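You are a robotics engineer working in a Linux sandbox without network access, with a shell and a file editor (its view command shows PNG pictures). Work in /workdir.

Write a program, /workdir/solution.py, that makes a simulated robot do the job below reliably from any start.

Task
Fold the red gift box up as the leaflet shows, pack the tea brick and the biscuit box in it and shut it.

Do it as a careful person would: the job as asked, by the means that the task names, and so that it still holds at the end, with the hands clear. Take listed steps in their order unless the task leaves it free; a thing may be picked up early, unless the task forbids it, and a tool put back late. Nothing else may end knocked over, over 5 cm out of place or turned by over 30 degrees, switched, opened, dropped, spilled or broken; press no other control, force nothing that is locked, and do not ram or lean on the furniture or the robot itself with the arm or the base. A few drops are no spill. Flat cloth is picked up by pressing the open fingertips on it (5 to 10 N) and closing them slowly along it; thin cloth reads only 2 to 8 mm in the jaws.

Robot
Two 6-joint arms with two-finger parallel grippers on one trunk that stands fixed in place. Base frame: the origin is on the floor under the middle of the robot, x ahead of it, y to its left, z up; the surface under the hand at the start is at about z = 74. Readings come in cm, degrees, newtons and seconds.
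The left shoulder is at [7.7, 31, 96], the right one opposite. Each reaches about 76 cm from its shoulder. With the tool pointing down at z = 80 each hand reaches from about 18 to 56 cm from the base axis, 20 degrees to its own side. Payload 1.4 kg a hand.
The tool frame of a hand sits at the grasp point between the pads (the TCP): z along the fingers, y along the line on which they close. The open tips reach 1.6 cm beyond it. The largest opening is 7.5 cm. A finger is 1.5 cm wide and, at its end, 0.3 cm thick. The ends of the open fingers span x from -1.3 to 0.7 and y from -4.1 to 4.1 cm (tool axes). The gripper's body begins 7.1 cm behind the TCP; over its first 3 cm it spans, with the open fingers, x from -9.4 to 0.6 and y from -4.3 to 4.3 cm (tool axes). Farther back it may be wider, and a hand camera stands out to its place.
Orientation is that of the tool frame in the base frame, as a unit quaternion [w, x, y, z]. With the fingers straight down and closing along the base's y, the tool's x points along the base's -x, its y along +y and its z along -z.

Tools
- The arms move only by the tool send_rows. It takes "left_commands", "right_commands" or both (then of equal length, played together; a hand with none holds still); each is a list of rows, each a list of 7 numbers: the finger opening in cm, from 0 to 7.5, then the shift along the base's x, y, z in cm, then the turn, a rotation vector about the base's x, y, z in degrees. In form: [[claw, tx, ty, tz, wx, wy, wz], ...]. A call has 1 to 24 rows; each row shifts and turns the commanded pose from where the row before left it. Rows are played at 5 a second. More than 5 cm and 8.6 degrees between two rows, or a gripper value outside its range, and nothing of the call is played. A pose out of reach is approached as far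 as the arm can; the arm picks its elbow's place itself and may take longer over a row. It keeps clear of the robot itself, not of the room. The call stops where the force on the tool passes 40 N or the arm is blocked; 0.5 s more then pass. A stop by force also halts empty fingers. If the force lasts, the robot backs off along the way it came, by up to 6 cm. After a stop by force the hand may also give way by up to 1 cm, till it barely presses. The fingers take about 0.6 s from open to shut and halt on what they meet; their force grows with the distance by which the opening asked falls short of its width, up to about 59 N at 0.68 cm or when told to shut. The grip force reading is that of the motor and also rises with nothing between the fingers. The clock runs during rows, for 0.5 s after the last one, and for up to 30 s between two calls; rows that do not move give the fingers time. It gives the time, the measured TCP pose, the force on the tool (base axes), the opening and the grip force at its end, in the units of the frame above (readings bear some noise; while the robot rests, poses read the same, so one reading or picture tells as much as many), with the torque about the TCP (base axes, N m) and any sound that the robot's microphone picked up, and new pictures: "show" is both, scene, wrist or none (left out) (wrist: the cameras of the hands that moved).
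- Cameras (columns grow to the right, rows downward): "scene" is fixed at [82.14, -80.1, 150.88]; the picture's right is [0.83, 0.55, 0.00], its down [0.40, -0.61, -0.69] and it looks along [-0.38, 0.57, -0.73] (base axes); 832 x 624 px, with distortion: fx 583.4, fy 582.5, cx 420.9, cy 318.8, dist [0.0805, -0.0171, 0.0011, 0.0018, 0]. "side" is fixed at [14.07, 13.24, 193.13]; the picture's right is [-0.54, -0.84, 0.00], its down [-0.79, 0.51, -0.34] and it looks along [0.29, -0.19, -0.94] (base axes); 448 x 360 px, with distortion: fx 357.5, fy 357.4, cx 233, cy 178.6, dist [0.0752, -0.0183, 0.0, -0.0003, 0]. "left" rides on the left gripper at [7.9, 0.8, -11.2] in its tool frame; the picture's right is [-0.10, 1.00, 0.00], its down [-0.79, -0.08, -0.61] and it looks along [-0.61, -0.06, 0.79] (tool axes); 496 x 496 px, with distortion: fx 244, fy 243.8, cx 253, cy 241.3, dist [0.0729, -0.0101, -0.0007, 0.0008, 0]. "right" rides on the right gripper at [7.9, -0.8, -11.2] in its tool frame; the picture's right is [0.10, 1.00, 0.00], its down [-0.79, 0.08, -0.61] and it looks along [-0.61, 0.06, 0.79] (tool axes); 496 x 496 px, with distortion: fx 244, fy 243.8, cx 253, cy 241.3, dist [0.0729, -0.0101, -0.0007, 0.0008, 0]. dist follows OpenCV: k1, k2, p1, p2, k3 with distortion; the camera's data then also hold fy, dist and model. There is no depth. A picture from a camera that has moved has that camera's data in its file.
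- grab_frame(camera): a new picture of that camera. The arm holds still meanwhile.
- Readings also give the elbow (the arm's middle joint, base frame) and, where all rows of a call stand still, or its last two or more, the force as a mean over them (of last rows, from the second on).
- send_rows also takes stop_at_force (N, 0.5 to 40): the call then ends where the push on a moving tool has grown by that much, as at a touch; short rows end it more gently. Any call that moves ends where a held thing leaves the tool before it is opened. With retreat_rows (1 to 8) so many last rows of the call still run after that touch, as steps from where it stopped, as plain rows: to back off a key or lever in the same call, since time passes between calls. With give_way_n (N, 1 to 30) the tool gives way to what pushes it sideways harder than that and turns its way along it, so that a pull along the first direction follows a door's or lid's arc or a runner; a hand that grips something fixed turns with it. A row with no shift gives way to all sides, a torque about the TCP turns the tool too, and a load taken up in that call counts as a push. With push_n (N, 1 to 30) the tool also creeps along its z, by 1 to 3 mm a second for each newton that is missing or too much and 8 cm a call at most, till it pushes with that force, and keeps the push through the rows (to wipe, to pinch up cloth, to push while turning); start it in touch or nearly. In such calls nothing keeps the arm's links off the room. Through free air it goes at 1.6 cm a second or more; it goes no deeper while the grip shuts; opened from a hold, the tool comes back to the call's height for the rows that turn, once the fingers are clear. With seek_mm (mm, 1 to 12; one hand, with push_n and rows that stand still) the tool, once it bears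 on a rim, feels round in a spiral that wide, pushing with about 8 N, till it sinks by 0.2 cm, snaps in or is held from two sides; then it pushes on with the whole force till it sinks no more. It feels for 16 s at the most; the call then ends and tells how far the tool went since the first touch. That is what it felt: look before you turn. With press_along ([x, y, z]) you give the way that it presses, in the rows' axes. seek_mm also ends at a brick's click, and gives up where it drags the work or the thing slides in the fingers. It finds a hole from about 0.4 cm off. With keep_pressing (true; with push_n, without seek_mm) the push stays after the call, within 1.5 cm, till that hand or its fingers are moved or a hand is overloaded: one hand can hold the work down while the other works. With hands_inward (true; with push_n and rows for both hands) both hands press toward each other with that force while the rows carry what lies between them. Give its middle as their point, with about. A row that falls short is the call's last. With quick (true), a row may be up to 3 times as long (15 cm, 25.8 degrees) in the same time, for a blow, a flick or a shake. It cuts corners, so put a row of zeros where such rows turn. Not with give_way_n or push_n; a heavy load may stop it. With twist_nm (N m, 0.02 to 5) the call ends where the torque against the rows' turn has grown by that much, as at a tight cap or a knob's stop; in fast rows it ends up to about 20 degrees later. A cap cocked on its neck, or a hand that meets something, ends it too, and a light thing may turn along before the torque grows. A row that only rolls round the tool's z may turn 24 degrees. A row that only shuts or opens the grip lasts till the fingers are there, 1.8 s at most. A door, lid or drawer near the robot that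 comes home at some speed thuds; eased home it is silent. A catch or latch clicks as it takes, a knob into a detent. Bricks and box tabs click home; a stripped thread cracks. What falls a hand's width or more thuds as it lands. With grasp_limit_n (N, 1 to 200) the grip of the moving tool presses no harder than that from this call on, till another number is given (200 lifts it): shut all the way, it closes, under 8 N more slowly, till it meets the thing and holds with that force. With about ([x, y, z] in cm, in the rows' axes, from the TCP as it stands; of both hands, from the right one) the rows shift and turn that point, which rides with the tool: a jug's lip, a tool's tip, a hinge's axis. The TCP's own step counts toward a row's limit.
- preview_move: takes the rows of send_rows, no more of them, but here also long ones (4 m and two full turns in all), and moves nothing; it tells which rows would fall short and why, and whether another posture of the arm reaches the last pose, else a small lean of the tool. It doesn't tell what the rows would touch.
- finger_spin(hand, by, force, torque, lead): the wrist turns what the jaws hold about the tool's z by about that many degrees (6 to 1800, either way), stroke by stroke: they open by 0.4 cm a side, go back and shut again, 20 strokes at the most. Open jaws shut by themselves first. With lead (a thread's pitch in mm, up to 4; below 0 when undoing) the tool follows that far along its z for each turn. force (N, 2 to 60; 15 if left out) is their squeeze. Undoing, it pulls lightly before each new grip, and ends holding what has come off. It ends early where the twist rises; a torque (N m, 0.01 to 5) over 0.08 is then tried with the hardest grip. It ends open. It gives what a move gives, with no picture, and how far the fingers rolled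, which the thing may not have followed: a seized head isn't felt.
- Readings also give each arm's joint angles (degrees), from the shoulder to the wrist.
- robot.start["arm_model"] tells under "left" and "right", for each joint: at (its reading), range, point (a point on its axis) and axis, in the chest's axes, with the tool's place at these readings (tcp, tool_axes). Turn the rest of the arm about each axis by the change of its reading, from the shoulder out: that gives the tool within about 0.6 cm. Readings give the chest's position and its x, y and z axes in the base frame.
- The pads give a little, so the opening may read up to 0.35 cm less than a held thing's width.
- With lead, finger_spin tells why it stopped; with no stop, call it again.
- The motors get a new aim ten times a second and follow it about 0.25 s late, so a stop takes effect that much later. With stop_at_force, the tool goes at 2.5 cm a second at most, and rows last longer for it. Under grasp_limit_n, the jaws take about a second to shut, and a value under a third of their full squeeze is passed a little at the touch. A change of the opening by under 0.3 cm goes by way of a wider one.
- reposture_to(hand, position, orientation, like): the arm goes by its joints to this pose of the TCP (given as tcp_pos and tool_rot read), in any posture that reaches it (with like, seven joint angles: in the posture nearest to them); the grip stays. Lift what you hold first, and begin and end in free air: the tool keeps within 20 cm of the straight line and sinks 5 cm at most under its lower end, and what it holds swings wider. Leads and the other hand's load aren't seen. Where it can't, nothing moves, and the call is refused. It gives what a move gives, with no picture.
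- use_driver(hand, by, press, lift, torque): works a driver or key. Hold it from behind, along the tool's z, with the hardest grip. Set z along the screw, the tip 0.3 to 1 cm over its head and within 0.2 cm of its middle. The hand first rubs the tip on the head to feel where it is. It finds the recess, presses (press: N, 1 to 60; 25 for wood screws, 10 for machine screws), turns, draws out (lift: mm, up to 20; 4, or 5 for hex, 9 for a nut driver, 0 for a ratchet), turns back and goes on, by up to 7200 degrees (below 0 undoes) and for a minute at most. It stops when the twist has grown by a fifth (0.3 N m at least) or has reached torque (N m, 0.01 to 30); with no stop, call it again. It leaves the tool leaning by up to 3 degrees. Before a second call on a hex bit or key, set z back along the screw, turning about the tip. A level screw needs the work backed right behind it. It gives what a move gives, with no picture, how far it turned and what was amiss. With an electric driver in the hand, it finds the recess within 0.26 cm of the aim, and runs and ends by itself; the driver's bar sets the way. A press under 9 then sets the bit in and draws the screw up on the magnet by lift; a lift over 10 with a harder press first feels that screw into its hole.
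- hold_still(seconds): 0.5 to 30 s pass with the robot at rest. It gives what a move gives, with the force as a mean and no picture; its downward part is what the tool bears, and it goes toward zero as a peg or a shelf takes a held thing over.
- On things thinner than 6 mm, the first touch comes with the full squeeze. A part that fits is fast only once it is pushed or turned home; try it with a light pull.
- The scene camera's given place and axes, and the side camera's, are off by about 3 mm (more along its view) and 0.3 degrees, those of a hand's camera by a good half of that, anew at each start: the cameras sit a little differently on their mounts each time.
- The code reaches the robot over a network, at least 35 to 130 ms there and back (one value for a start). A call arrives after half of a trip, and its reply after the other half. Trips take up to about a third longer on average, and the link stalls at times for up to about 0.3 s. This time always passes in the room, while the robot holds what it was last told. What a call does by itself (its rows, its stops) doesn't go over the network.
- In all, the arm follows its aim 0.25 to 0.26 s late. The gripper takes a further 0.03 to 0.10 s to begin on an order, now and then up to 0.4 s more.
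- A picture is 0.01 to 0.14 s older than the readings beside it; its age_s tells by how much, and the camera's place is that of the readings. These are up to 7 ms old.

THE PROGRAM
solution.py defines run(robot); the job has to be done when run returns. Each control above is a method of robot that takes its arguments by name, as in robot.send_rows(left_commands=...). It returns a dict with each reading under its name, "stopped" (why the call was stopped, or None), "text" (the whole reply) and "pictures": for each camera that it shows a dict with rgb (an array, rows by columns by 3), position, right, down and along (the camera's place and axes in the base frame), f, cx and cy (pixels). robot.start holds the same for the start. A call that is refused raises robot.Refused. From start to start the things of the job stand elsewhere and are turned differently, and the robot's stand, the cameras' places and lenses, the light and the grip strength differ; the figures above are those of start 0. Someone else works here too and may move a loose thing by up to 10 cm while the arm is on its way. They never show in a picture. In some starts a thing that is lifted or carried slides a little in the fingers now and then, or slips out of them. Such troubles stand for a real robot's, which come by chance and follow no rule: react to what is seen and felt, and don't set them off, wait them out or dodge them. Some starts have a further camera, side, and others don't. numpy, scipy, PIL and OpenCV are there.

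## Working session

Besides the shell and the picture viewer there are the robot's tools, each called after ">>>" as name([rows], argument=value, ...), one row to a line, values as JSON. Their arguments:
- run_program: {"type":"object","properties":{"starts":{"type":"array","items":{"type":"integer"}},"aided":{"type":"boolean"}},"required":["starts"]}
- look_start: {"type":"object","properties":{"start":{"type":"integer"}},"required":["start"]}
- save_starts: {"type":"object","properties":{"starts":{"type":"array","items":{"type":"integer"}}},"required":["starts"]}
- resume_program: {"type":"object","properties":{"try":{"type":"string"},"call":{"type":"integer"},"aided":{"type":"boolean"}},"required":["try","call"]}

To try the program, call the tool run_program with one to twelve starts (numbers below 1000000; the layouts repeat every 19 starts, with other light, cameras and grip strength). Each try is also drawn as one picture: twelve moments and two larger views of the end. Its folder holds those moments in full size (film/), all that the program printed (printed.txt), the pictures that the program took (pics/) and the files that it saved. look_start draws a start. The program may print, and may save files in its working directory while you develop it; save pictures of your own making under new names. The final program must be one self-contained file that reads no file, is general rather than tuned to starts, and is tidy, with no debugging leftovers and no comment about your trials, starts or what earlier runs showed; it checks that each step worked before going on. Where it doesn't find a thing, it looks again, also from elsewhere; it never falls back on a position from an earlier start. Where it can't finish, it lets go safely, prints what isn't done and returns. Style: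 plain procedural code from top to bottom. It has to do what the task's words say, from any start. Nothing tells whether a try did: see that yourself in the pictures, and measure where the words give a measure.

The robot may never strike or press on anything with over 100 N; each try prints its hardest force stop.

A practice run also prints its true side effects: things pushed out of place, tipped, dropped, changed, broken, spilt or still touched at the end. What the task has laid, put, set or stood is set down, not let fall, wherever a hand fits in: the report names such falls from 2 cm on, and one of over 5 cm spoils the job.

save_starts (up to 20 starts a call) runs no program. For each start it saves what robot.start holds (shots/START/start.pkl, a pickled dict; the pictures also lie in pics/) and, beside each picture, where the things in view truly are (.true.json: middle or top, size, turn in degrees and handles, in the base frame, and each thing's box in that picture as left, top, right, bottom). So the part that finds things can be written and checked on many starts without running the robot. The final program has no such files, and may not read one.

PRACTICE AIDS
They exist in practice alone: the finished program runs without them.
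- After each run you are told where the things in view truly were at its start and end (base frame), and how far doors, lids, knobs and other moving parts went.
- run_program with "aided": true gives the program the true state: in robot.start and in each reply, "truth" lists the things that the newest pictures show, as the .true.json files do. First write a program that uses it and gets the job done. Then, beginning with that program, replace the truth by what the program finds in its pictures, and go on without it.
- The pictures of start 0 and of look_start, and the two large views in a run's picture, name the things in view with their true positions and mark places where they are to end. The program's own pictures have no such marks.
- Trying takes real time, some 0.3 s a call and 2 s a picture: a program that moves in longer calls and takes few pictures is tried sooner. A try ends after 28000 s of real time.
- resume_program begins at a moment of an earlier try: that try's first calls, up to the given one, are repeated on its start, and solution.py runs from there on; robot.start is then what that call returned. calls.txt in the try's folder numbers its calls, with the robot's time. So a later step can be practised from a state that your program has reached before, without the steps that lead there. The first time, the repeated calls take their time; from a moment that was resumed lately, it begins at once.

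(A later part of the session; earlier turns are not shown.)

```bash
cd /workdir && wc -l dev/*.py && cat build.sh && cat dev/e.py
```

```text
    47 dev/L.py
    20 dev/a1.py
    42 dev/a2.py
    11 dev/a3.py
    39 dev/common.py
    98 dev/dbg.py
   137 dev/dry.py
    54 dev/e.py
    18 dev/e1.py
    19 dev/e2.py
    18 dev/e3.py
    33 dev/e4.py
    21 dev/e5.py
    19 dev/e6.py
    13 dev/e_190.py
    22 dev/e_cal.py
   192 dev/est.py
   120 dev/find.py
   228 dev/front.py
    96 dev/k.py
    24 dev/kin0.py
    29 dev/m0.py
   201 dev/mot.py
    57 dev/pack.py
     4 dev/q.py
    33 dev/shape.py
   612 dev/steps.py
   491 dev/steps_060.py
   165 dev/steps_old.py
    31 dev/t1.py
    26 dev/t2.py
    18 dev/t3.py
    12 dev/t4.py
   170 dev/v.py
  3120 total
#!/bin/bash
cd /workdir; cat dev/k.py dev/v.py dev/est.py dev/find.py dev/mot.py dev/shape.py dev/steps.py dev/front.py dev/pack.py dev/dbg.py "$@" > solution.py; python3 -m py_compile solution.py
def pry_sides():
    for S["tries"] in range(4):
        mark('pry sides')
        bring_blank()
        pry(0, 16.7, 6.65, 3.3, 40, 46)
        for hand in HANDS:
            guess(1, **{hand + " top": 3, hand + " outer": 0})
            guess(8, **{hand + " inner": 11})
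        look()
        if min(angles()[h + " inner"] for h in HANDS) > 6:
            return
    raise Trouble("the side flaps do not lift")


def pry_ears():
    for S["tries"] in range(4):
        mark('pry ears')
        bring_blank()
        pry(8.3, 9.5, 5.47, 2, 20, 34)
        guess(7, left_back_ear=14, right_back_ear=14)
        look()
        if min(angles()[h + " back ear"] for h in HANDS) > 8:
            return
    raise Trouble("the back ears do not lift")


def main():
    WATCH[:]=[]; QUIET[0]=False
    locate_blank()
    if "DRY" not in globals():
        S['cut_short'].add('left'); trace('left'); regain_aim(); trace('left')
    for h in HANDS: calibrate(h)
    for n in ITEMS: handle(park, n)
    pry_sides()
    pry_ears()
    for h in HANDS: fold(crease_back_ear, h, h + " back ear", 78)
    fold(loosen_front, "left", "front", 14)
    fold(crease_front_wall, "left", "front", 74)
    for h in HANDS: fold(crease_front_ear, h, h + " front ear", 78)
    fold(crease_back_wall, "left", "back", 38)
    fold(bend_side, "right", "right outer", 35)
    WATCH[:]=['B','Ro','Rt','Ri']
    set_side('right', hold_back_wall)
    hold_side_wall('right')
    release('left'); swing(1,'both',left=aside('left')); loosen_place(.4,1); guess(2,back=87); look()
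    WATCH[:]=['B','Lo','Lt','Li']
    set_side('left', lambda h: S["tries"] and hold_side_wall(h)); loose('right'); guess(3,back=85); step_back()
    WATCH[:]=['F','B']
    for n in ITEMS:
        mark('pack '+n); handle(pack, n)
    WATCH[:]=['F','B','lid','tuck','Lw','Rw']
    for h in HANDS: fold(crease_wing, h, h + " wing", 80)
    fold(crease_tuck, "right", "tuck", 35)
    fold(shut_lid, "left", "lid", 85)
```

```bash
cd /workdir && cat dev/steps.py
```

```text
# ---------------------------------------------------------------- steps
WORK_PLACE = np.array([38.3, 11.0, 0.0])  # where both arms reach all round the box
PAD = (0.6, 0, 0)  # the corner of a fingertip that a forward lean sets on the table


def both(make):
    return {hand: make(hand) for hand in HANDS}


def other(hand):
    return HANDS[hand == "left"]


def set_place(value):
    S["x"][PLACE_AT:PLACE_AT + 3] = value


def guess(spread, **folds):
    for name, value in folds.items():
        expect(ANGLE_AT[name.replace("_", " ")], value, spread)


def stops(start, end, step):
    return np.linspace(start, end, int(abs(end - start) / step) + 2)[1:]


def turned_about(waypoint, point, turn, gap=None, force=NO_FORCE):
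    """A waypoint carried round a point of the box frame."""
    frame = rot_z(place()[2])
    r, c = frame @ turn @ frame.T, to_base(point)
    return c + r @ (waypoint[0] - c), r @ waypoint[1], waypoint[2] if gap is None else gap, frame @ np.asarray(force, float)


def raised(hand, by, gap=None):
    pos, tool, old_gap, _ = aimed(hand)
    return pos + [0, 0, by], tool, old_gap if gap is None else gap, NO_FORCE


def look(*doubted):
    """Fit the box to the last pictures. A doubted panel may stand anywhere, not just where it is expected."""
    views = views_of(S["reply"])
    for name in doubted:
        index, expected = ANGLE_AT[name], angles()[name]
        covers = {angle: cover(views, {index: angle}) for angle in np.arange(expected, -10, -12)}
        best = max(covers, key=covers.get, default=expected)
        dev("doubt " + name, expected, *(c - covers[expected] for c in covers.values()))
        if best != expected and covers[best] > covers[expected] + 12:
            expect(index, best, 7)
    kept = S["x"].copy(), S["cov"].copy()
    share = fit_views(views)
    seen(share)
    if share < 0.3:
        S["x"], S["cov"] = kept
        figures = range(PLACE_AT, PLACE_AT + 3)
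        simplex = place() + np.vstack([np.zeros(3), np.diag([4.0, 4.0, 12.0])])
        set_place(minimize(lambda p: -cover(views, dict(zip(figures, p))), place(), method="Nelder-Mead",
                           options={"initial_simplex": simplex, "xatol": 0.3, "fatol": 5}).x)
        loosen_place(1.0, 3.0)
        share = fit_views(views)
        seen(share)
        if share < 0.15:
            raise Trouble("the box is not to be made out")


def edge_way(hand, x, crease, r, angle, force=(0, 0), out=0.0, z0=0.0, drag=NO_FORCE):
    """One fingertip at the end of a flap that stands at this angle; the force is inward and upward."""
    s = SIDE[hand]
    point = (x, s * (crease + r * np.cos(angle * RAD) + out), z0 + r * np.sin(angle * RAD))
    stretch = np.clip(np.linalg.norm(to_base(point)[:2] - (6, 30 * s)) - 48, 0, 15)
    tool = rot_x(s * 0.33 * angle) @ tool_axes(7 * s, 7 + 0.22 * angle + 2 * stretch, -9 * s)
    return way(point, tool, 3.4, int(s), np.array([0, -s * force[0], force[1]]) + drag, PAD)


def edge_tip(hand):
    return tip_now(hand, int(SIDE[hand]), PAD)


def over_ends(x, reach):
    return both(lambda h: edge_way(h, x, reach, 0, 0, out=1.2, z0=5))


def land_at_ends(x, reach):
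    """Set a fingertip of each hand on the table at opposite ends of the blank."""
    move(8, **both(lambda h: edge_way(h, x, reach, 0, 0, out=1.2, z0=1.0)))
    move(1.5, **both(lambda h: edge_way(h, x, reach, 0, 0, (0, -3), 1.2)))


def leave_ends(x, reach):
    move(8, **both(lambda h: edge_way(h, x, reach, 0, 0, out=2.5, z0=max(edge_tip(h)[2], 0.3))))
    move(12, 1, "both", **both(lambda h: raised(h, 8)))
    loosen_place(0.7, 2.5)


def pry(x, crease, r, lift, knee, angle, squeeze=9.0):
    """Squeeze the blank end to end and bend both flaps up by the friction on their ends."""
    def edge(hand, a, force):
        return edge_way(hand, x, crease, r, a, force, 0.0, z0[hand])

    def load(a):
        return squeeze, min(lift, 0.6 + a * lift / knee) / np.cos(a * RAD) - squeeze * np.tan(a * RAD)

    swing(**over_ends(x, crease + r))
    land_at_ends(x, crease + r)
    move(3, 1, **both(lambda h: [edge_way(h, x, crease, r, 0, (inward, -5)) for inward in (4, squeeze)]))
    z0 = both(lambda h: edge_tip(h)[2])
    asked, got = both(lambda h: 0.0), both(lambda h: 0.0)
    for _ in range(11):
        for h in HANDS:
            asked[h] += np.clip(0.9 * (angle + 3 - got[h]), 0, 8)
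        move(3, 1, **both(lambda h: edge(h, asked[h], load(got[h]))))
        got = both(lambda h: np.degrees(np.arcsin(np.clip((edge_tip(h)[2] - z0[h]) / r, 0, 1))))
        dev("pry", *got.values())
        slipped = edge_tip("left")[1] - edge_tip("right")[1] < sum(crease + r * np.cos(got[h] * RAD) for h in HANDS) - 3
        if slipped or min(got.values()) > angle - 2:
            break
    move(3, **both(lambda h: [edge(h, got[h] - 15, load(got[h] - 15)), edge(h, got[h] - 15, (0, 0))]))
    leave_ends(x, crease + r)


def press(hand, point, lean, force):
    """Hold the box down with shut fingertips."""
    swing(**{hand: way((*point, 8), lean)})
    move(8, **{hand: way((*point, 1.3), lean)})
    move(1.5, **{hand: way((*point, 0.5), lean, force=(0, 0, -3))})
    move(8, **{hand: way((*point, 0.5), lean, force=(0, 0, -force))})


def aside(hand, gap=0.0):
    return way((-3, 21 * SIDE[hand], 17), (-45 * SIDE[hand], 25, 0), gap)


def step_back(*doubted):
    """Lift both hands off, take them aside and see how the box stands."""
    move(14, **both(lambda h: [raised(h, 0), raised(h, max(0.0, 9.5 - tip_aimed(h)[2]))]))
    swing(1, "none" if S["cut_short"] else "both", **both(lambda h: aside(h, S["gap"][h])))
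    if S["cut_short"]:
        regain_aim()
        swing(1, "both", **both(lambda h: aside(h, S["gap"][h])))
    loosen_place(0.5, 1.5)
    look(*doubted)


def let_go():
    """Stop pushing and open fingers that may hold card."""
    S["load"] = None
    move(10, 2, **both(lambda h: [raised(h, 0), raised(h, 0, max(S["gap"][h], 3.0))]))


def pinched(hand, what, least=0.09):
    dev("pinch " + what, S["reply"][hand + "_finger_gap"] * 100)
    if S["reply"][hand + "_finger_gap"] < least and "DRY" not in globals():
        raise Trouble("the fingers missed the " + what)


def fold(step, hand, name, least):
    """Work a panel till it stays at this angle at least."""
    for S["tries"] in range(3):
        mark(step.__name__ + " " + hand)
        before = angles()[name]
        try:
            step(hand)
        except Trouble as trouble:
            print("%s: %s" % (name, trouble))
            guess(8, **{name: max(before, min(angles()[name] / 2, least - 5))})
            let_go()
        step_back(name)
        if angles()[name] >= least:
            return
    raise Trouble("the %s does not stay folded" % name)


def crease_back_ear(hand):
    """Fold a back ear flat onto the lying wall, so that it springs back to upright."""
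    s, name = SIDE[hand], hand + " back ear"

    def behind(angle, force=0.0):
        along, normal = rot_x(s * angle) @ [0, s, 0], rot_x(s * angle) @ [0, 0, 1]
        lean = (10 * s, 0, -s * np.interp(angle, (90, 170), (35, 15)))
        return way([9, 9.5 * s, 0.15] + 4.2 * along - 0.45 * normal, lean, force=force * normal)

    press(other(hand), (9, -3 * s), (-30 * s, 3, 17 * s), 18)
    swing(**{hand: way((9, 18 * s, 5), (10 * s, 0, -35 * s))})
    move(8, **{hand: [way((9, y * s, 0.6), (10 * s, 0, -35 * s)) for y in (16.5, 14.2)]})
    guess(4, **{name: 172})
    move(10, **{hand: [behind(a, 2) for a in stops(15, 174, 15)]})
    wait(0.5)
    guess(6, **{name: 92})
    move(12, **{hand: [behind(a) for a in stops(174, 75, 20)]})


def grip_ear(hand, tilt, pitch, up=2.6):
    """Take a standing back ear between the pads; the wall stands at this tilt."""
    s, e = SIDE[hand], angles()[hand + " back ear"]

    def on_ear(back, gap):
        point = [5.9, 0, 0.15] + rot_y(-tilt) @ [up, s * (9.5 + 3.5 * np.cos(e * RAD)), 2.8]
        return way(point, (0, pitch, 0), gap, at=(0, 0, back))

    if np.linalg.norm(on_ear(0, 4)[0] - aimed(hand)[0]) > 7:
        swing(**{hand: on_ear(6, 4)})
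    move(10, **{hand: on_ear(0, 4)})
    move(10, 3, **{hand: on_ear(0, 0)})
    pinched(hand, "back ear")
    return aimed(hand)


FRONT_HOLD = np.array([-50, -10, 22])


def loosen_front(hand):
    """Keep the front wall on the table and tip the floor up by a back ear, which starts the front crease."""
    s, holder = SIDE[hand], other(hand)
    press(holder, (-8.3, -1 * s), FRONT_HOLD * (s, 1, s), 15)
    grip = grip_ear(hand, 0, -8)

    def tipped(angle, force=0.0):
        return turned_about(grip, (-5.9, 0, 0.15), rot_y(-angle), force=rot_y(-angle - 15) @ [0, 0, force])

    move(8, 3, **{hand: [tipped(a, 2.5) for a in stops(0, 58, 10)]})
    dev("tipped")
    move(10, **{hand: [tipped(a, 0.5) for a in stops(58, 22, 10)]})
    guess(6, front=26)
    move(8, **{holder: [raised(holder, 0), way((-9, -3 * s, 7), FRONT_HOLD * (s, 1, s))]})
    move(8, **{hand: [tipped(a) for a in stops(22, 0, 10)]})
    move(10, 2, **{hand: raised(hand, 0, 4)})


def crease_front_wall(hand, depth=152):
    """Fold the front wall down over the floor with the nearer of the open fingers."""
    s, start = SIDE[hand], angles()["front"]

    def behind(angle, force=0.0, r=None):
        along, normal = rot_y(angle) @ [-1, 0, 0], rot_y(angle) @ [0, 0, 1]
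        r = np.interp(angle, (30, 90), (5.7, 5.0)) if r is None else r
        lean = (-90 * s, 30, s * np.interp(angle, (50, 110), (25, 10)))
        return way([-5.9, 4.5 * s, 0.15] + r * along - 0.4 * normal, lean, 7.5, -int(s), force * normal)

    press(other(hand), (2.6, -4.5 * s), (20 * s, 14, 25 * s), 22)
    swing(**{hand: raised_from(behind(start - 12, r=7.3), 7)})
    move(8, **{hand: behind(start - 12, r=7.3)})
    for angle in (start - 8, *stops(start - 8, depth, 16), depth):
        guess(5, front=max(angle, start))
        nudge(hand, behind(angle, np.interp(angle, (start - 8, 55, 130, 150), (0, 4, 4, 9))), most=20)
    wait(12)
    guess(6, front=0.57 * depth)
    move(10, **{hand: [behind(a, np.interp(a, (90, depth), (0, 3))) for a in stops(depth, 75, 20)]})
    guess(5, left_front_ear=-13, right_front_ear=-13)


def raised_from(waypoint, by):
    return (waypoint[0] + [0, 0, by], *waypoint[1:])


def crease_front_ear(hand, depth=152):
    """Pinch a front ear from above and twist it round toward its standing wall."""
    s, name = SIDE[hand], hand + " front ear"

    def held(angle, gap, z=3.3, lead=0.0):
        point = [-5.9, 9.5 * s, z] + rot_z(-s * angle) @ [0, 4.0 * s, 0]
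        return way(point, (s * (90 - angle - lead), 0, 0), gap)

    press(other(hand), (0, -13 * s), (10 * s, 5, 15 * s), 15)
    start = (-12, -32, 15)[S["tries"]]
    swing(**{hand: held(start, 6.5, 10, 20 - start)})
    move(10, **{hand: held(start, 6.5, 3.3, 20 - start)})
    move(8, 2, **{hand: held(20, 0)})
    pinched(hand, name)
    guess(4, **{name: depth})
    move(8, **{hand: [held(a, 0) for a in stops(20, depth, 12)]})
    pinched(hand, name)
    wait(15)
    guess(6, **{name: 0.58 * depth})
    move(10, **{hand: [held(a, 0) for a in stops(depth, 0.58 * depth, 12)]})
    move(10, 1, **{hand: raised(hand, 0, 3)})
    guess(3, front=angles()["front"])


def guess_side(hand, spread, outer, fold):
    guess(spread, **{hand + " outer": outer, hand + " top": fold / 2, hand + " inner": fold / 2})


def on_flap(hand, outer, fold, roll, gap=0.0, force=0.0, r=4.6):
    """The inner fingertip behind the inner wall of a side flap that is bent by these angles."""
    s = SIDE[hand]
    point = np.array([-0.4 - max(roll, 0) * (0.03 + 0.004 * gap), 9.83 * s, 0.15])
    for length, angle in ((6.49, outer), (0.69, outer + fold / 2), (r, outer + fold)):
        point += rot_x(s * angle) @ [0, s * length, 0]
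    normal = rot_x(s * (outer + fold)) @ [0, 0, 1]
    return way(point - 0.4 * normal, (0, 30, -s * roll), gap, -int(s), force * normal)


def raise_side(hand, gap):
    """Get under a side flap, stand it up and start its fold. A push low on the inner wall breaks the lower crease first."""
    s = SIDE[hand]
    swing(**{hand: way((-1.4, 26 * s, 5), (0, 30, -35 * s))})
    move(8, **{hand: [way((-1.4, y * s, 0.8), (0, 30, -35 * s)) for y in (25, 22.6)]})
    guess_side(hand, 5, 90, 20)
    move(10, **{hand: [on_flap(hand, a, 20, 35, force=1.0, r=np.interp(a, (50, 90), (4.6, 2.3))) for a in stops(4, 90, 15)]})
    move(8, 1, **{hand: on_flap(hand, 90, 22, 30, gap, 1.5, 2.3)})
    move(4, 1, **{hand: [on_flap(hand, 90, fold, 30, gap, force, 2.3) for fold, force in ((30, 4), (42, 6.5), (55, 6.5))]})
    trace(hand)


def bend_side(hand):
    """Bend a side flap so far that it stays half rolled, and will pass inside the lid's wing."""
    press(other(hand), (-0.5, -4 * SIDE[hand]), (0, 12, 12 * SIDE[hand]), 24)
    raise_side(hand, 0.0)
    guess_side(hand, 5, 90, 65)
    move(8, **{hand: on_flap(hand, 90, 66, 28, force=3.5, r=3.5)})
    trace(hand)
    wait(3)
    guess_side(hand, 8, 50, 38)
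    move(10, **{hand: [on_flap(hand, 80, 55, 28), on_flap(hand, 60, 40, 30), on_flap(hand, 42, 30, 30)]})


def crank_back_wall(hand, start, end, pitch):
    """Turn the back wall up by one of its ears."""
    grip = grip_ear(hand, start, pitch, 3.4)

    def cranked(angle, force):
        return turned_about(grip, (5.9, 0, 0.15), rot_y(start - angle), force=rot_y(-angle - 37) @ [-0.5 * angle / 10, 0, force])

    for angle in stops(start, end, 20):
        guess(4, back=angle)
        nudge(hand, cranked(angle, 2), speed=10)
    return cranked


def crease_back_wall(hand):
    """Turn the back wall upright in two grips; let go, it stays more than half way up."""
    s = SIDE[hand]
    press(other(hand), (-0.3, -5.2 * s), (0, 27, 9 * s), 15)
    for start, end, pitch, rest in ((0, 56, -6, 25), (25, 92, -16, 46))[int(angles()["back"] > 14):]:
        cranked = crank_back_wall(hand, start, end, pitch)
        wait(3 if start == 0 else 8)
        guess(4, back=rest)
        move(10, **{hand: [cranked(a, 0) for a in stops(end, rest, 10)]})
        move(10, 1, **{hand: raised(hand, 0, 4)})
        dev("free")


def on_side_wall(hand, z, gap, force=0.0):
    return way((-0.4, 9.5 * SIDE[hand], z), (0, 30, 0), gap, force=(0, 0, -force))


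def start_roll(hand):
    """Get a side flap between the open fingers, with its outer wall upright and its inner wall level."""
    a = angles()
    outer, bend = a[hand + " outer"], a[hand + " top"] + a[hand + " inner"]
    if outer < 20 and bend < 50:
        raise_side(hand, 7.5)
        path = [on_flap(hand, 90, 72, 27, 7.5, 3.5, 3.6), on_flap(hand, 90, 90, 25, 7.5, 2)]
    elif bend < 70:
        path = [on_flap(hand, outer - 12, bend - 10, 25, 7.5), on_flap(hand, 90, 40, 25, 7.5, 1),
                on_flap(hand, 90, 70, 25, 7.5, 2), on_flap(hand, 90, 90, 25, 7.5, 2)]
    else:
        path = [straddle(hand, outer, bend - 12, 35, spare=2.5), straddle(hand, outer, bend, 35),
                straddle(hand, (outer + 90) / 2, bend, 28), straddle(hand, 90, bend, 18)]
    if np.linalg.norm(path[0][0] - aimed(hand)[0]) > 6:
        swing(**{hand: raised_from(path[0], 4)})
    guess_side(hand, 4, 90, 90)
    move(8, **{hand: path})
    return max(bend, 90)


def clamp_side(hand):
    """Shut the fingers till the inner wall stands upright. Its tabs rub on the floor, so ease off where it sticks."""
    move(4, 1, **{hand: on_side_wall(hand, 1.4, 1.9, 2)})
    for squeeze in (0.8, 0.6, 0.4, 0.0, 0.0, 0.0):
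        move(4, 2, **{hand: on_side_wall(hand, 1.4, squeeze, 2 if squeeze > 0.7 else -3)})
        trace(hand)
        width = S["reply"][hand + "_finger_gap"]
        if width < 1.1:
            return
        move(4, 1, **{hand: on_side_wall(hand, 1.4, width + 0.3)})
    raise Trouble("the %s inner wall sticks" % hand)


def roll_side(hand):
    """Straddle a side flap, shut the fingers on it and press its tabs into the floor."""
    bend = start_roll(hand)
    guess_side(hand, 4, 90, 145)
    move(6, **{hand: [straddle(hand, 90, a, roll) for a, roll in ((98, 18), (110, 10), (125, 4), (142, 0)) if a > bend]})
    trace(hand)
    wait(7)
    guess_side(hand, 2, 90, 180)
    S["clicks"] = 0
    move(6, **{hand: [straddle(hand, 90, 150, -1, 5.3), straddle(hand, 90, 160, -1, 5.6)]})
    trace(hand)
    clamp_side(hand)
    for _ in range(3):
        move(4, 2, **{hand: [on_side_wall(hand, 1.4, 0.8, force) for force in (3, 15)]})
        trace(hand)
        S["x"][PLACE_AT:PLACE_AT + 2] += rot_z(place()[2])[:2, 1] * (tip_now(hand) - tip_aimed(hand))[1]
        move(4, 1, **{hand: [on_side_wall(hand, 1.4, 0.8, 3), on_side_wall(hand, 1.4, 1.3, 3)]})
        trace(hand)
        if S["clicks"]:
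            break
    move(10, **{hand: [on_side_wall(hand, 1.7, 3.0), on_side_wall(hand, 8.3, 3.0), on_side_wall(hand, 8.0, 0.0)]})
    move(2, 1, **{hand: on_side_wall(hand, 7.1, 0.0, 4)})
    move(2, 1, **{hand: on_side_wall(hand, 7.1, 0.0, 14)})
    trace(hand)
    move(10, **{hand: on_side_wall(hand, 8.5, 0.0)})
    if not S["clicks"] and "DRY" not in globals():
        raise Trouble("the %s wall's tabs did not click" % hand)


def set_side(hand, hold):
    """Roll a side wall in, while the other hand holds the box; a wall that springs open is rolled again."""
    for S["tries"] in range(3):
        mark("roll " + hand)
        try:
            hold(other(hand))
            return roll_side(hand)
        except Trouble as trouble:
            print("%s side wall: %s" % (hand, trouble))
            move(10, 2, **{hand: [raised(hand, 0), raised(hand, 0, 7.0)]})
            move(10, **{hand: raised(hand, max(0.0, 10 - tip_aimed(hand)[2]))})
            release(other(hand))
            guess_side(hand, 6, 90, 180)
            flap = [ANGLE_AT[hand + part] for part in (" outer", " top", " inner")]
            step_back()
            views = views_of(S["reply"])
            outer, bend = max(((outer, bend) for outer in (3, 30, 45, 57, 70, 90) for bend in (15, 35, 75, 95, 115, 180)),
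                              key=lambda pair: cover(views, dict(zip(flap, (pair[0], pair[1] / 2, pair[1] / 2)))))
            guess_side(hand, 6, outer, bend)
            look()
            if bend == 180 and outer == 90:
                return
    raise Trouble("the %s side wall does not stay rolled in" % hand)


def hold_back_wall(hand):
    """Keep the back wall upright by its ear."""
    start = angles()["back"]
    cranked = crank_back_wall(hand, start, 89, start - 42)
    move(8, 1, "both", **{hand: cranked(89, 2)})
    loosen_place(0.7, 2.0)
    look()


def release(hand):
    """Let go of the back wall's ear or of a side wall, and rise clear of it."""
    loose(hand, 4.0)
    move(10, **{hand: way((-1, 9.5 * SIDE[hand], 10), (0, 40, 0), 4.0)})


def hold_side_wall(hand):
    if tip_aimed(hand)[2] > 9:
        swing(**{hand: on_side_wall(hand, 9.5, 3.0)})
    move(10, **{hand: [on_side_wall(hand, 8.5, 3.0), on_side_wall(hand, 3.0, 3.0)]})
    move(10, 3, **{hand: on_side_wall(hand, 3.0, 0.0)})
    move(10, **{hand: on_side_wall(hand, 3.0, 0.0, 14)})


def loose(hand, gap=4.5):
    """Stop pushing, and open the fingers where they are."""
    move(10, 1, **{hand: [raised(hand, 0), raised(hand, 0, gap)]})


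def straddle(hand, outer, fold, roll, r=4.6, spare=0.0):
    """The inner fingertip on the inner wall, and the outer finger against the outer wall."""
    s = SIDE[hand]
    pos, tool = on_flap(hand, outer, fold, roll, r=r)[:2]
    tip = to_box(pos + tool @ TIP)
    across, up = 9.95 - s * tip[1], 6.6 - tip[2]
    if roll > 0:
        gap = (across * np.sin(outer * RAD) + tip[2] * np.cos(outer * RAD)) / np.sin((outer + roll) * RAD)
    else:
        gap = across * np.cos(roll * RAD) - up * np.sin(roll * RAD)
    force = (0, -s * np.interp(fold, (90, 110, 150, 180), (1, 2, 1, 0)), np.interp(fold, (90, 150, 180), (-2, -2.5, -2)))
    return way(tip, (0, 30, -s * roll), min(gap + spare, 7.5), -int(s), NO_FORCE if spare else force)


def on_lid(point, tilt):
    """A point given along the lid, across it and off its inner face; the lid leans forward by the tilt."""
    return [5.9, 0, 0.15] + rot_y(-angles()["back"]) @ [6.51, 0, 0] + rot_y(-90 - tilt) @ np.asarray(point, float)


def lid_tilt():
    return angles()["back"] + angles()["lid"] - 90


def hold_front_wall(hand):
    def at(z, gap, force=0.0):
        return way((-6.05, 5.5 * SIDE[hand], z), (-90 * SIDE[hand], 48, 0), gap, force=(0, 0, -force))

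    swing(**{hand: at(10, 3)})
    move(10, **{hand: at(3.6, 3)})
    move(10, 3, **{hand: at(3.6, 0)})
    pinched(hand, "front wall")
    if not at_work_place(0.6, 2.0):
        set_place(WORK_PLACE)
        move(3, 1, **{hand: at(3.6, 0)})
    move(10, **{hand: at(3.6, 0, 14)})


def crease_wing(hand):
    """Twist a wing square, then pinch it flat against the lid, so that it springs back to square and no farther."""
    s, name, tilt = SIDE[hand], hand + " wing", lid_tilt()
    tool = rot_y(-tilt) @ tool_axes(-90 * s, 61, 0)

    def held(angle, gap, r=3.0):
        point = on_lid([6.3, 8.7 * s, 0] + rot_x(s * angle) @ [0, r * s, 0], tilt)
        return way(point, rot_y(-tilt) @ tool_axes(s * (angle - 90), 48, 0), gap)

    def behind(angle, force=0.0, r=3.7):
        along, normal = rot_x(s * angle) @ [0, s, 0], rot_x(s * angle) @ [0, 0, 1]
        point = [6.3, 8.7 * s, 0] + r * along - 0.45 * normal
        gap = point[2] + np.interp(angle, (100, 125, 150), (3.5, 1.0, 0.4))
        return way(on_lid(point, tilt), tool, min(gap, 7.5), -int(s), (0, normal[1] * force, 0))

    def pinch(gap):
        return way(on_lid((6.3, 5.6 * s, max(gap / 2 - 0.4, 0.2)), tilt), tool, gap)

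    hold_front_wall(other(hand))
    swing(**{hand: raised_from(held(12, 4.5, 7.0), 2)})
    move(10, **{hand: held(5, 4.5)})
    move(10, 2, **{hand: held(5, 0)})
    pinched(hand, name)
    guess(4, **{name: 105})
    move(10, **{hand: [held(a, 0) for a in stops(5, 105, 12)]})
    guess(4, **{name: 52})
    move(12, **{hand: [held(a, 0) for a in stops(105, 52, 15)]})
    move(12, **{hand: [held(52, 3), held(52, 3, 7.0), behind(25, r=7.0), behind(35)]})
    guess(4, **{name: 172})
    move(8, **{hand: [behind(a, min((a - 45) / 16, 4.5)) for a in stops(50, 155, 18)]})
    trace(hand)
    move(6, 2, **{hand: pinch(0.0)})
    trace(hand)
    pinched(hand, name, 0.35)
    wait(2)
    guess(4, **{name: 99})
    move(8, **{hand: [pinch(1.2)] + [behind(a, r=3.3) for a in (150, 125, 100, 70)] + [behind(50, r=7.0)]})
    trace(hand)
    loose(other(hand))
    guess(1.5, back=85, lid=0)


def crease_tuck(hand, depth=100):
    """Pinch the tuck flap and turn it forward. It has to stay springy, as it holds the lid shut."""
    s, start = SIDE[hand], lid_tilt()

    def held(angle, gap, back=0.0):
        tilt = start - angle / 10
        point = on_lid([11.44, 3 * s, 0] + rot_y(-angle) @ [2.6, 0, 0], tilt)
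        return way(point, rot_y(-tilt - angle) @ tool_axes(-90 * s, 50, 0), gap, at=(0, 0, back))

    hold_front_wall(other(hand))
    swing(**{hand: held(0, 5, 7)})
    move(10, **{hand: held(0, 5)})
    move(10, 3, **{hand: held(0, 0)})
    pinched(hand, "tuck flap")
    guess(4, tuck=depth)
    for angle in stops(0, depth, 35):
        move(8, **{hand: [held(a, 0) for a in (angle - 20, angle - 10, angle)]})
    trace(hand)
    guess(6, tuck=0.52 * depth)
    move(10, **{hand: [held(a, 0) for a in stops(depth, 0.52 * depth, 12)]})
    move(10, 1, **{hand: held(0.52 * depth, 4)})
    move(10, **{hand: held(0.52 * depth, 4, 7)})
    loose(other(hand))
    guess(4, lid=angles()["lid"])


def roof(hand, tilt, tuck, force, r=3.6):
    """One fingertip on the tuck flap, pushing toward the lid's hinge, and the other on the lid."""
    s, lean = SIDE[hand], np.interp(tilt, (22, 60), (0, 33))
    tip, hinge = on_lid([11.44, -s, 0] + rot_y(-tuck) @ [r, 0, -0.15], tilt), on_lid((0, -s, -0.15), tilt)
    inward, normal = (hinge - tip) / np.linalg.norm(hinge - tip), rot_y(-90 - tilt)[:, 2]
    gap = (hinge - tip) @ normal / (rot_y(-lean)[:, 0] @ normal) + np.interp(tuck, (85, 100), (1.5, 0))
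    push = force * inward + min(force / 2.5, 2.4) * rot_y(90) @ inward
    return way(tip, rot_y(-lean) @ tool_axes(-90 * s, 25, 0), min(gap, 7.5), -int(s), push, PAD)


def on_top_of_lid(hand, tilt, lean, force, gap=6.0):
    s = SIDE[hand]
    return way(on_lid((8.6, -s, -0.15), tilt), rot_y(-lean) @ tool_axes(-90 * s, 25, 0), gap, int(s),
               force * rot_y(-90 - tilt)[:, 2], PAD)


def behind_box(hand, out, force=0.0, aside=0.0):
    """Both open fingers against the back wall."""
    s = SIDE[hand]
    return way((7.1 + out, (2.6 + aside) * s, 5.4 + aside / 2), (0, -8, -36 * s), 7.5, -int(s), (-force, 0, 0))


def shut_lid(hand):
    """Fold the tuck flap in with one finger while the other brings the lid down; the other hand backs the box."""
    stop, start, tuck = other(hand), lid_tilt(), angles()["tuck"]
    swing(**{stop: behind_box(stop, 2, aside=10), hand: raised_from(roof(hand, start, tuck - 14, 0, 4.6), 3)})
    move(8, **{stop: [behind_box(stop, 2), behind_box(stop, 0)], hand: roof(hand, start, tuck - 14, 0, 4.6)})
    move(8, **{hand: [roof(hand, min(start + 5, 45), 75, 2, 4.1), roof(hand, min(start + 10, 45), 92, 3.5)]})
    trace(hand)
    for tilt, tuck, force in ((14, 101, 4.5), (28, 106, 5.5), (42, 111, 6.5), (52, 113, 7), (61, 113, 7), (70, 112, 6)):
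        if tilt < start + 10:
            continue
        guess(4, lid=tilt + 90 - angles()["back"], tuck=tuck)
        push = roof(hand, tilt, tuck, force)
        move(6, **{hand: push, stop: behind_box(stop, 0, max((rot_z(-place()[2]) @ push[3])[0] - 2, 0))})
        trace(hand)
    move(4, **{hand: on_top_of_lid(hand, 77, 17, 4.5, 4.4), stop: behind_box(stop, 0.7)})
    trace(hand)
    move(6, **{hand: on_top_of_lid(hand, 82, -3, 4.5)})
    trace(hand)
    guess(3, lid=180 - angles()["back"], tuck=90)
    move(3, **{hand: on_top_of_lid(hand, 90, -8, 7)})
    trace(hand)
    wait(20)
    move(8, **{stop: [behind_box(stop, 2), behind_box(stop, 2, aside=10)], hand: on_top_of_lid(hand, 72, -8, 0)})
    trace(hand)
```

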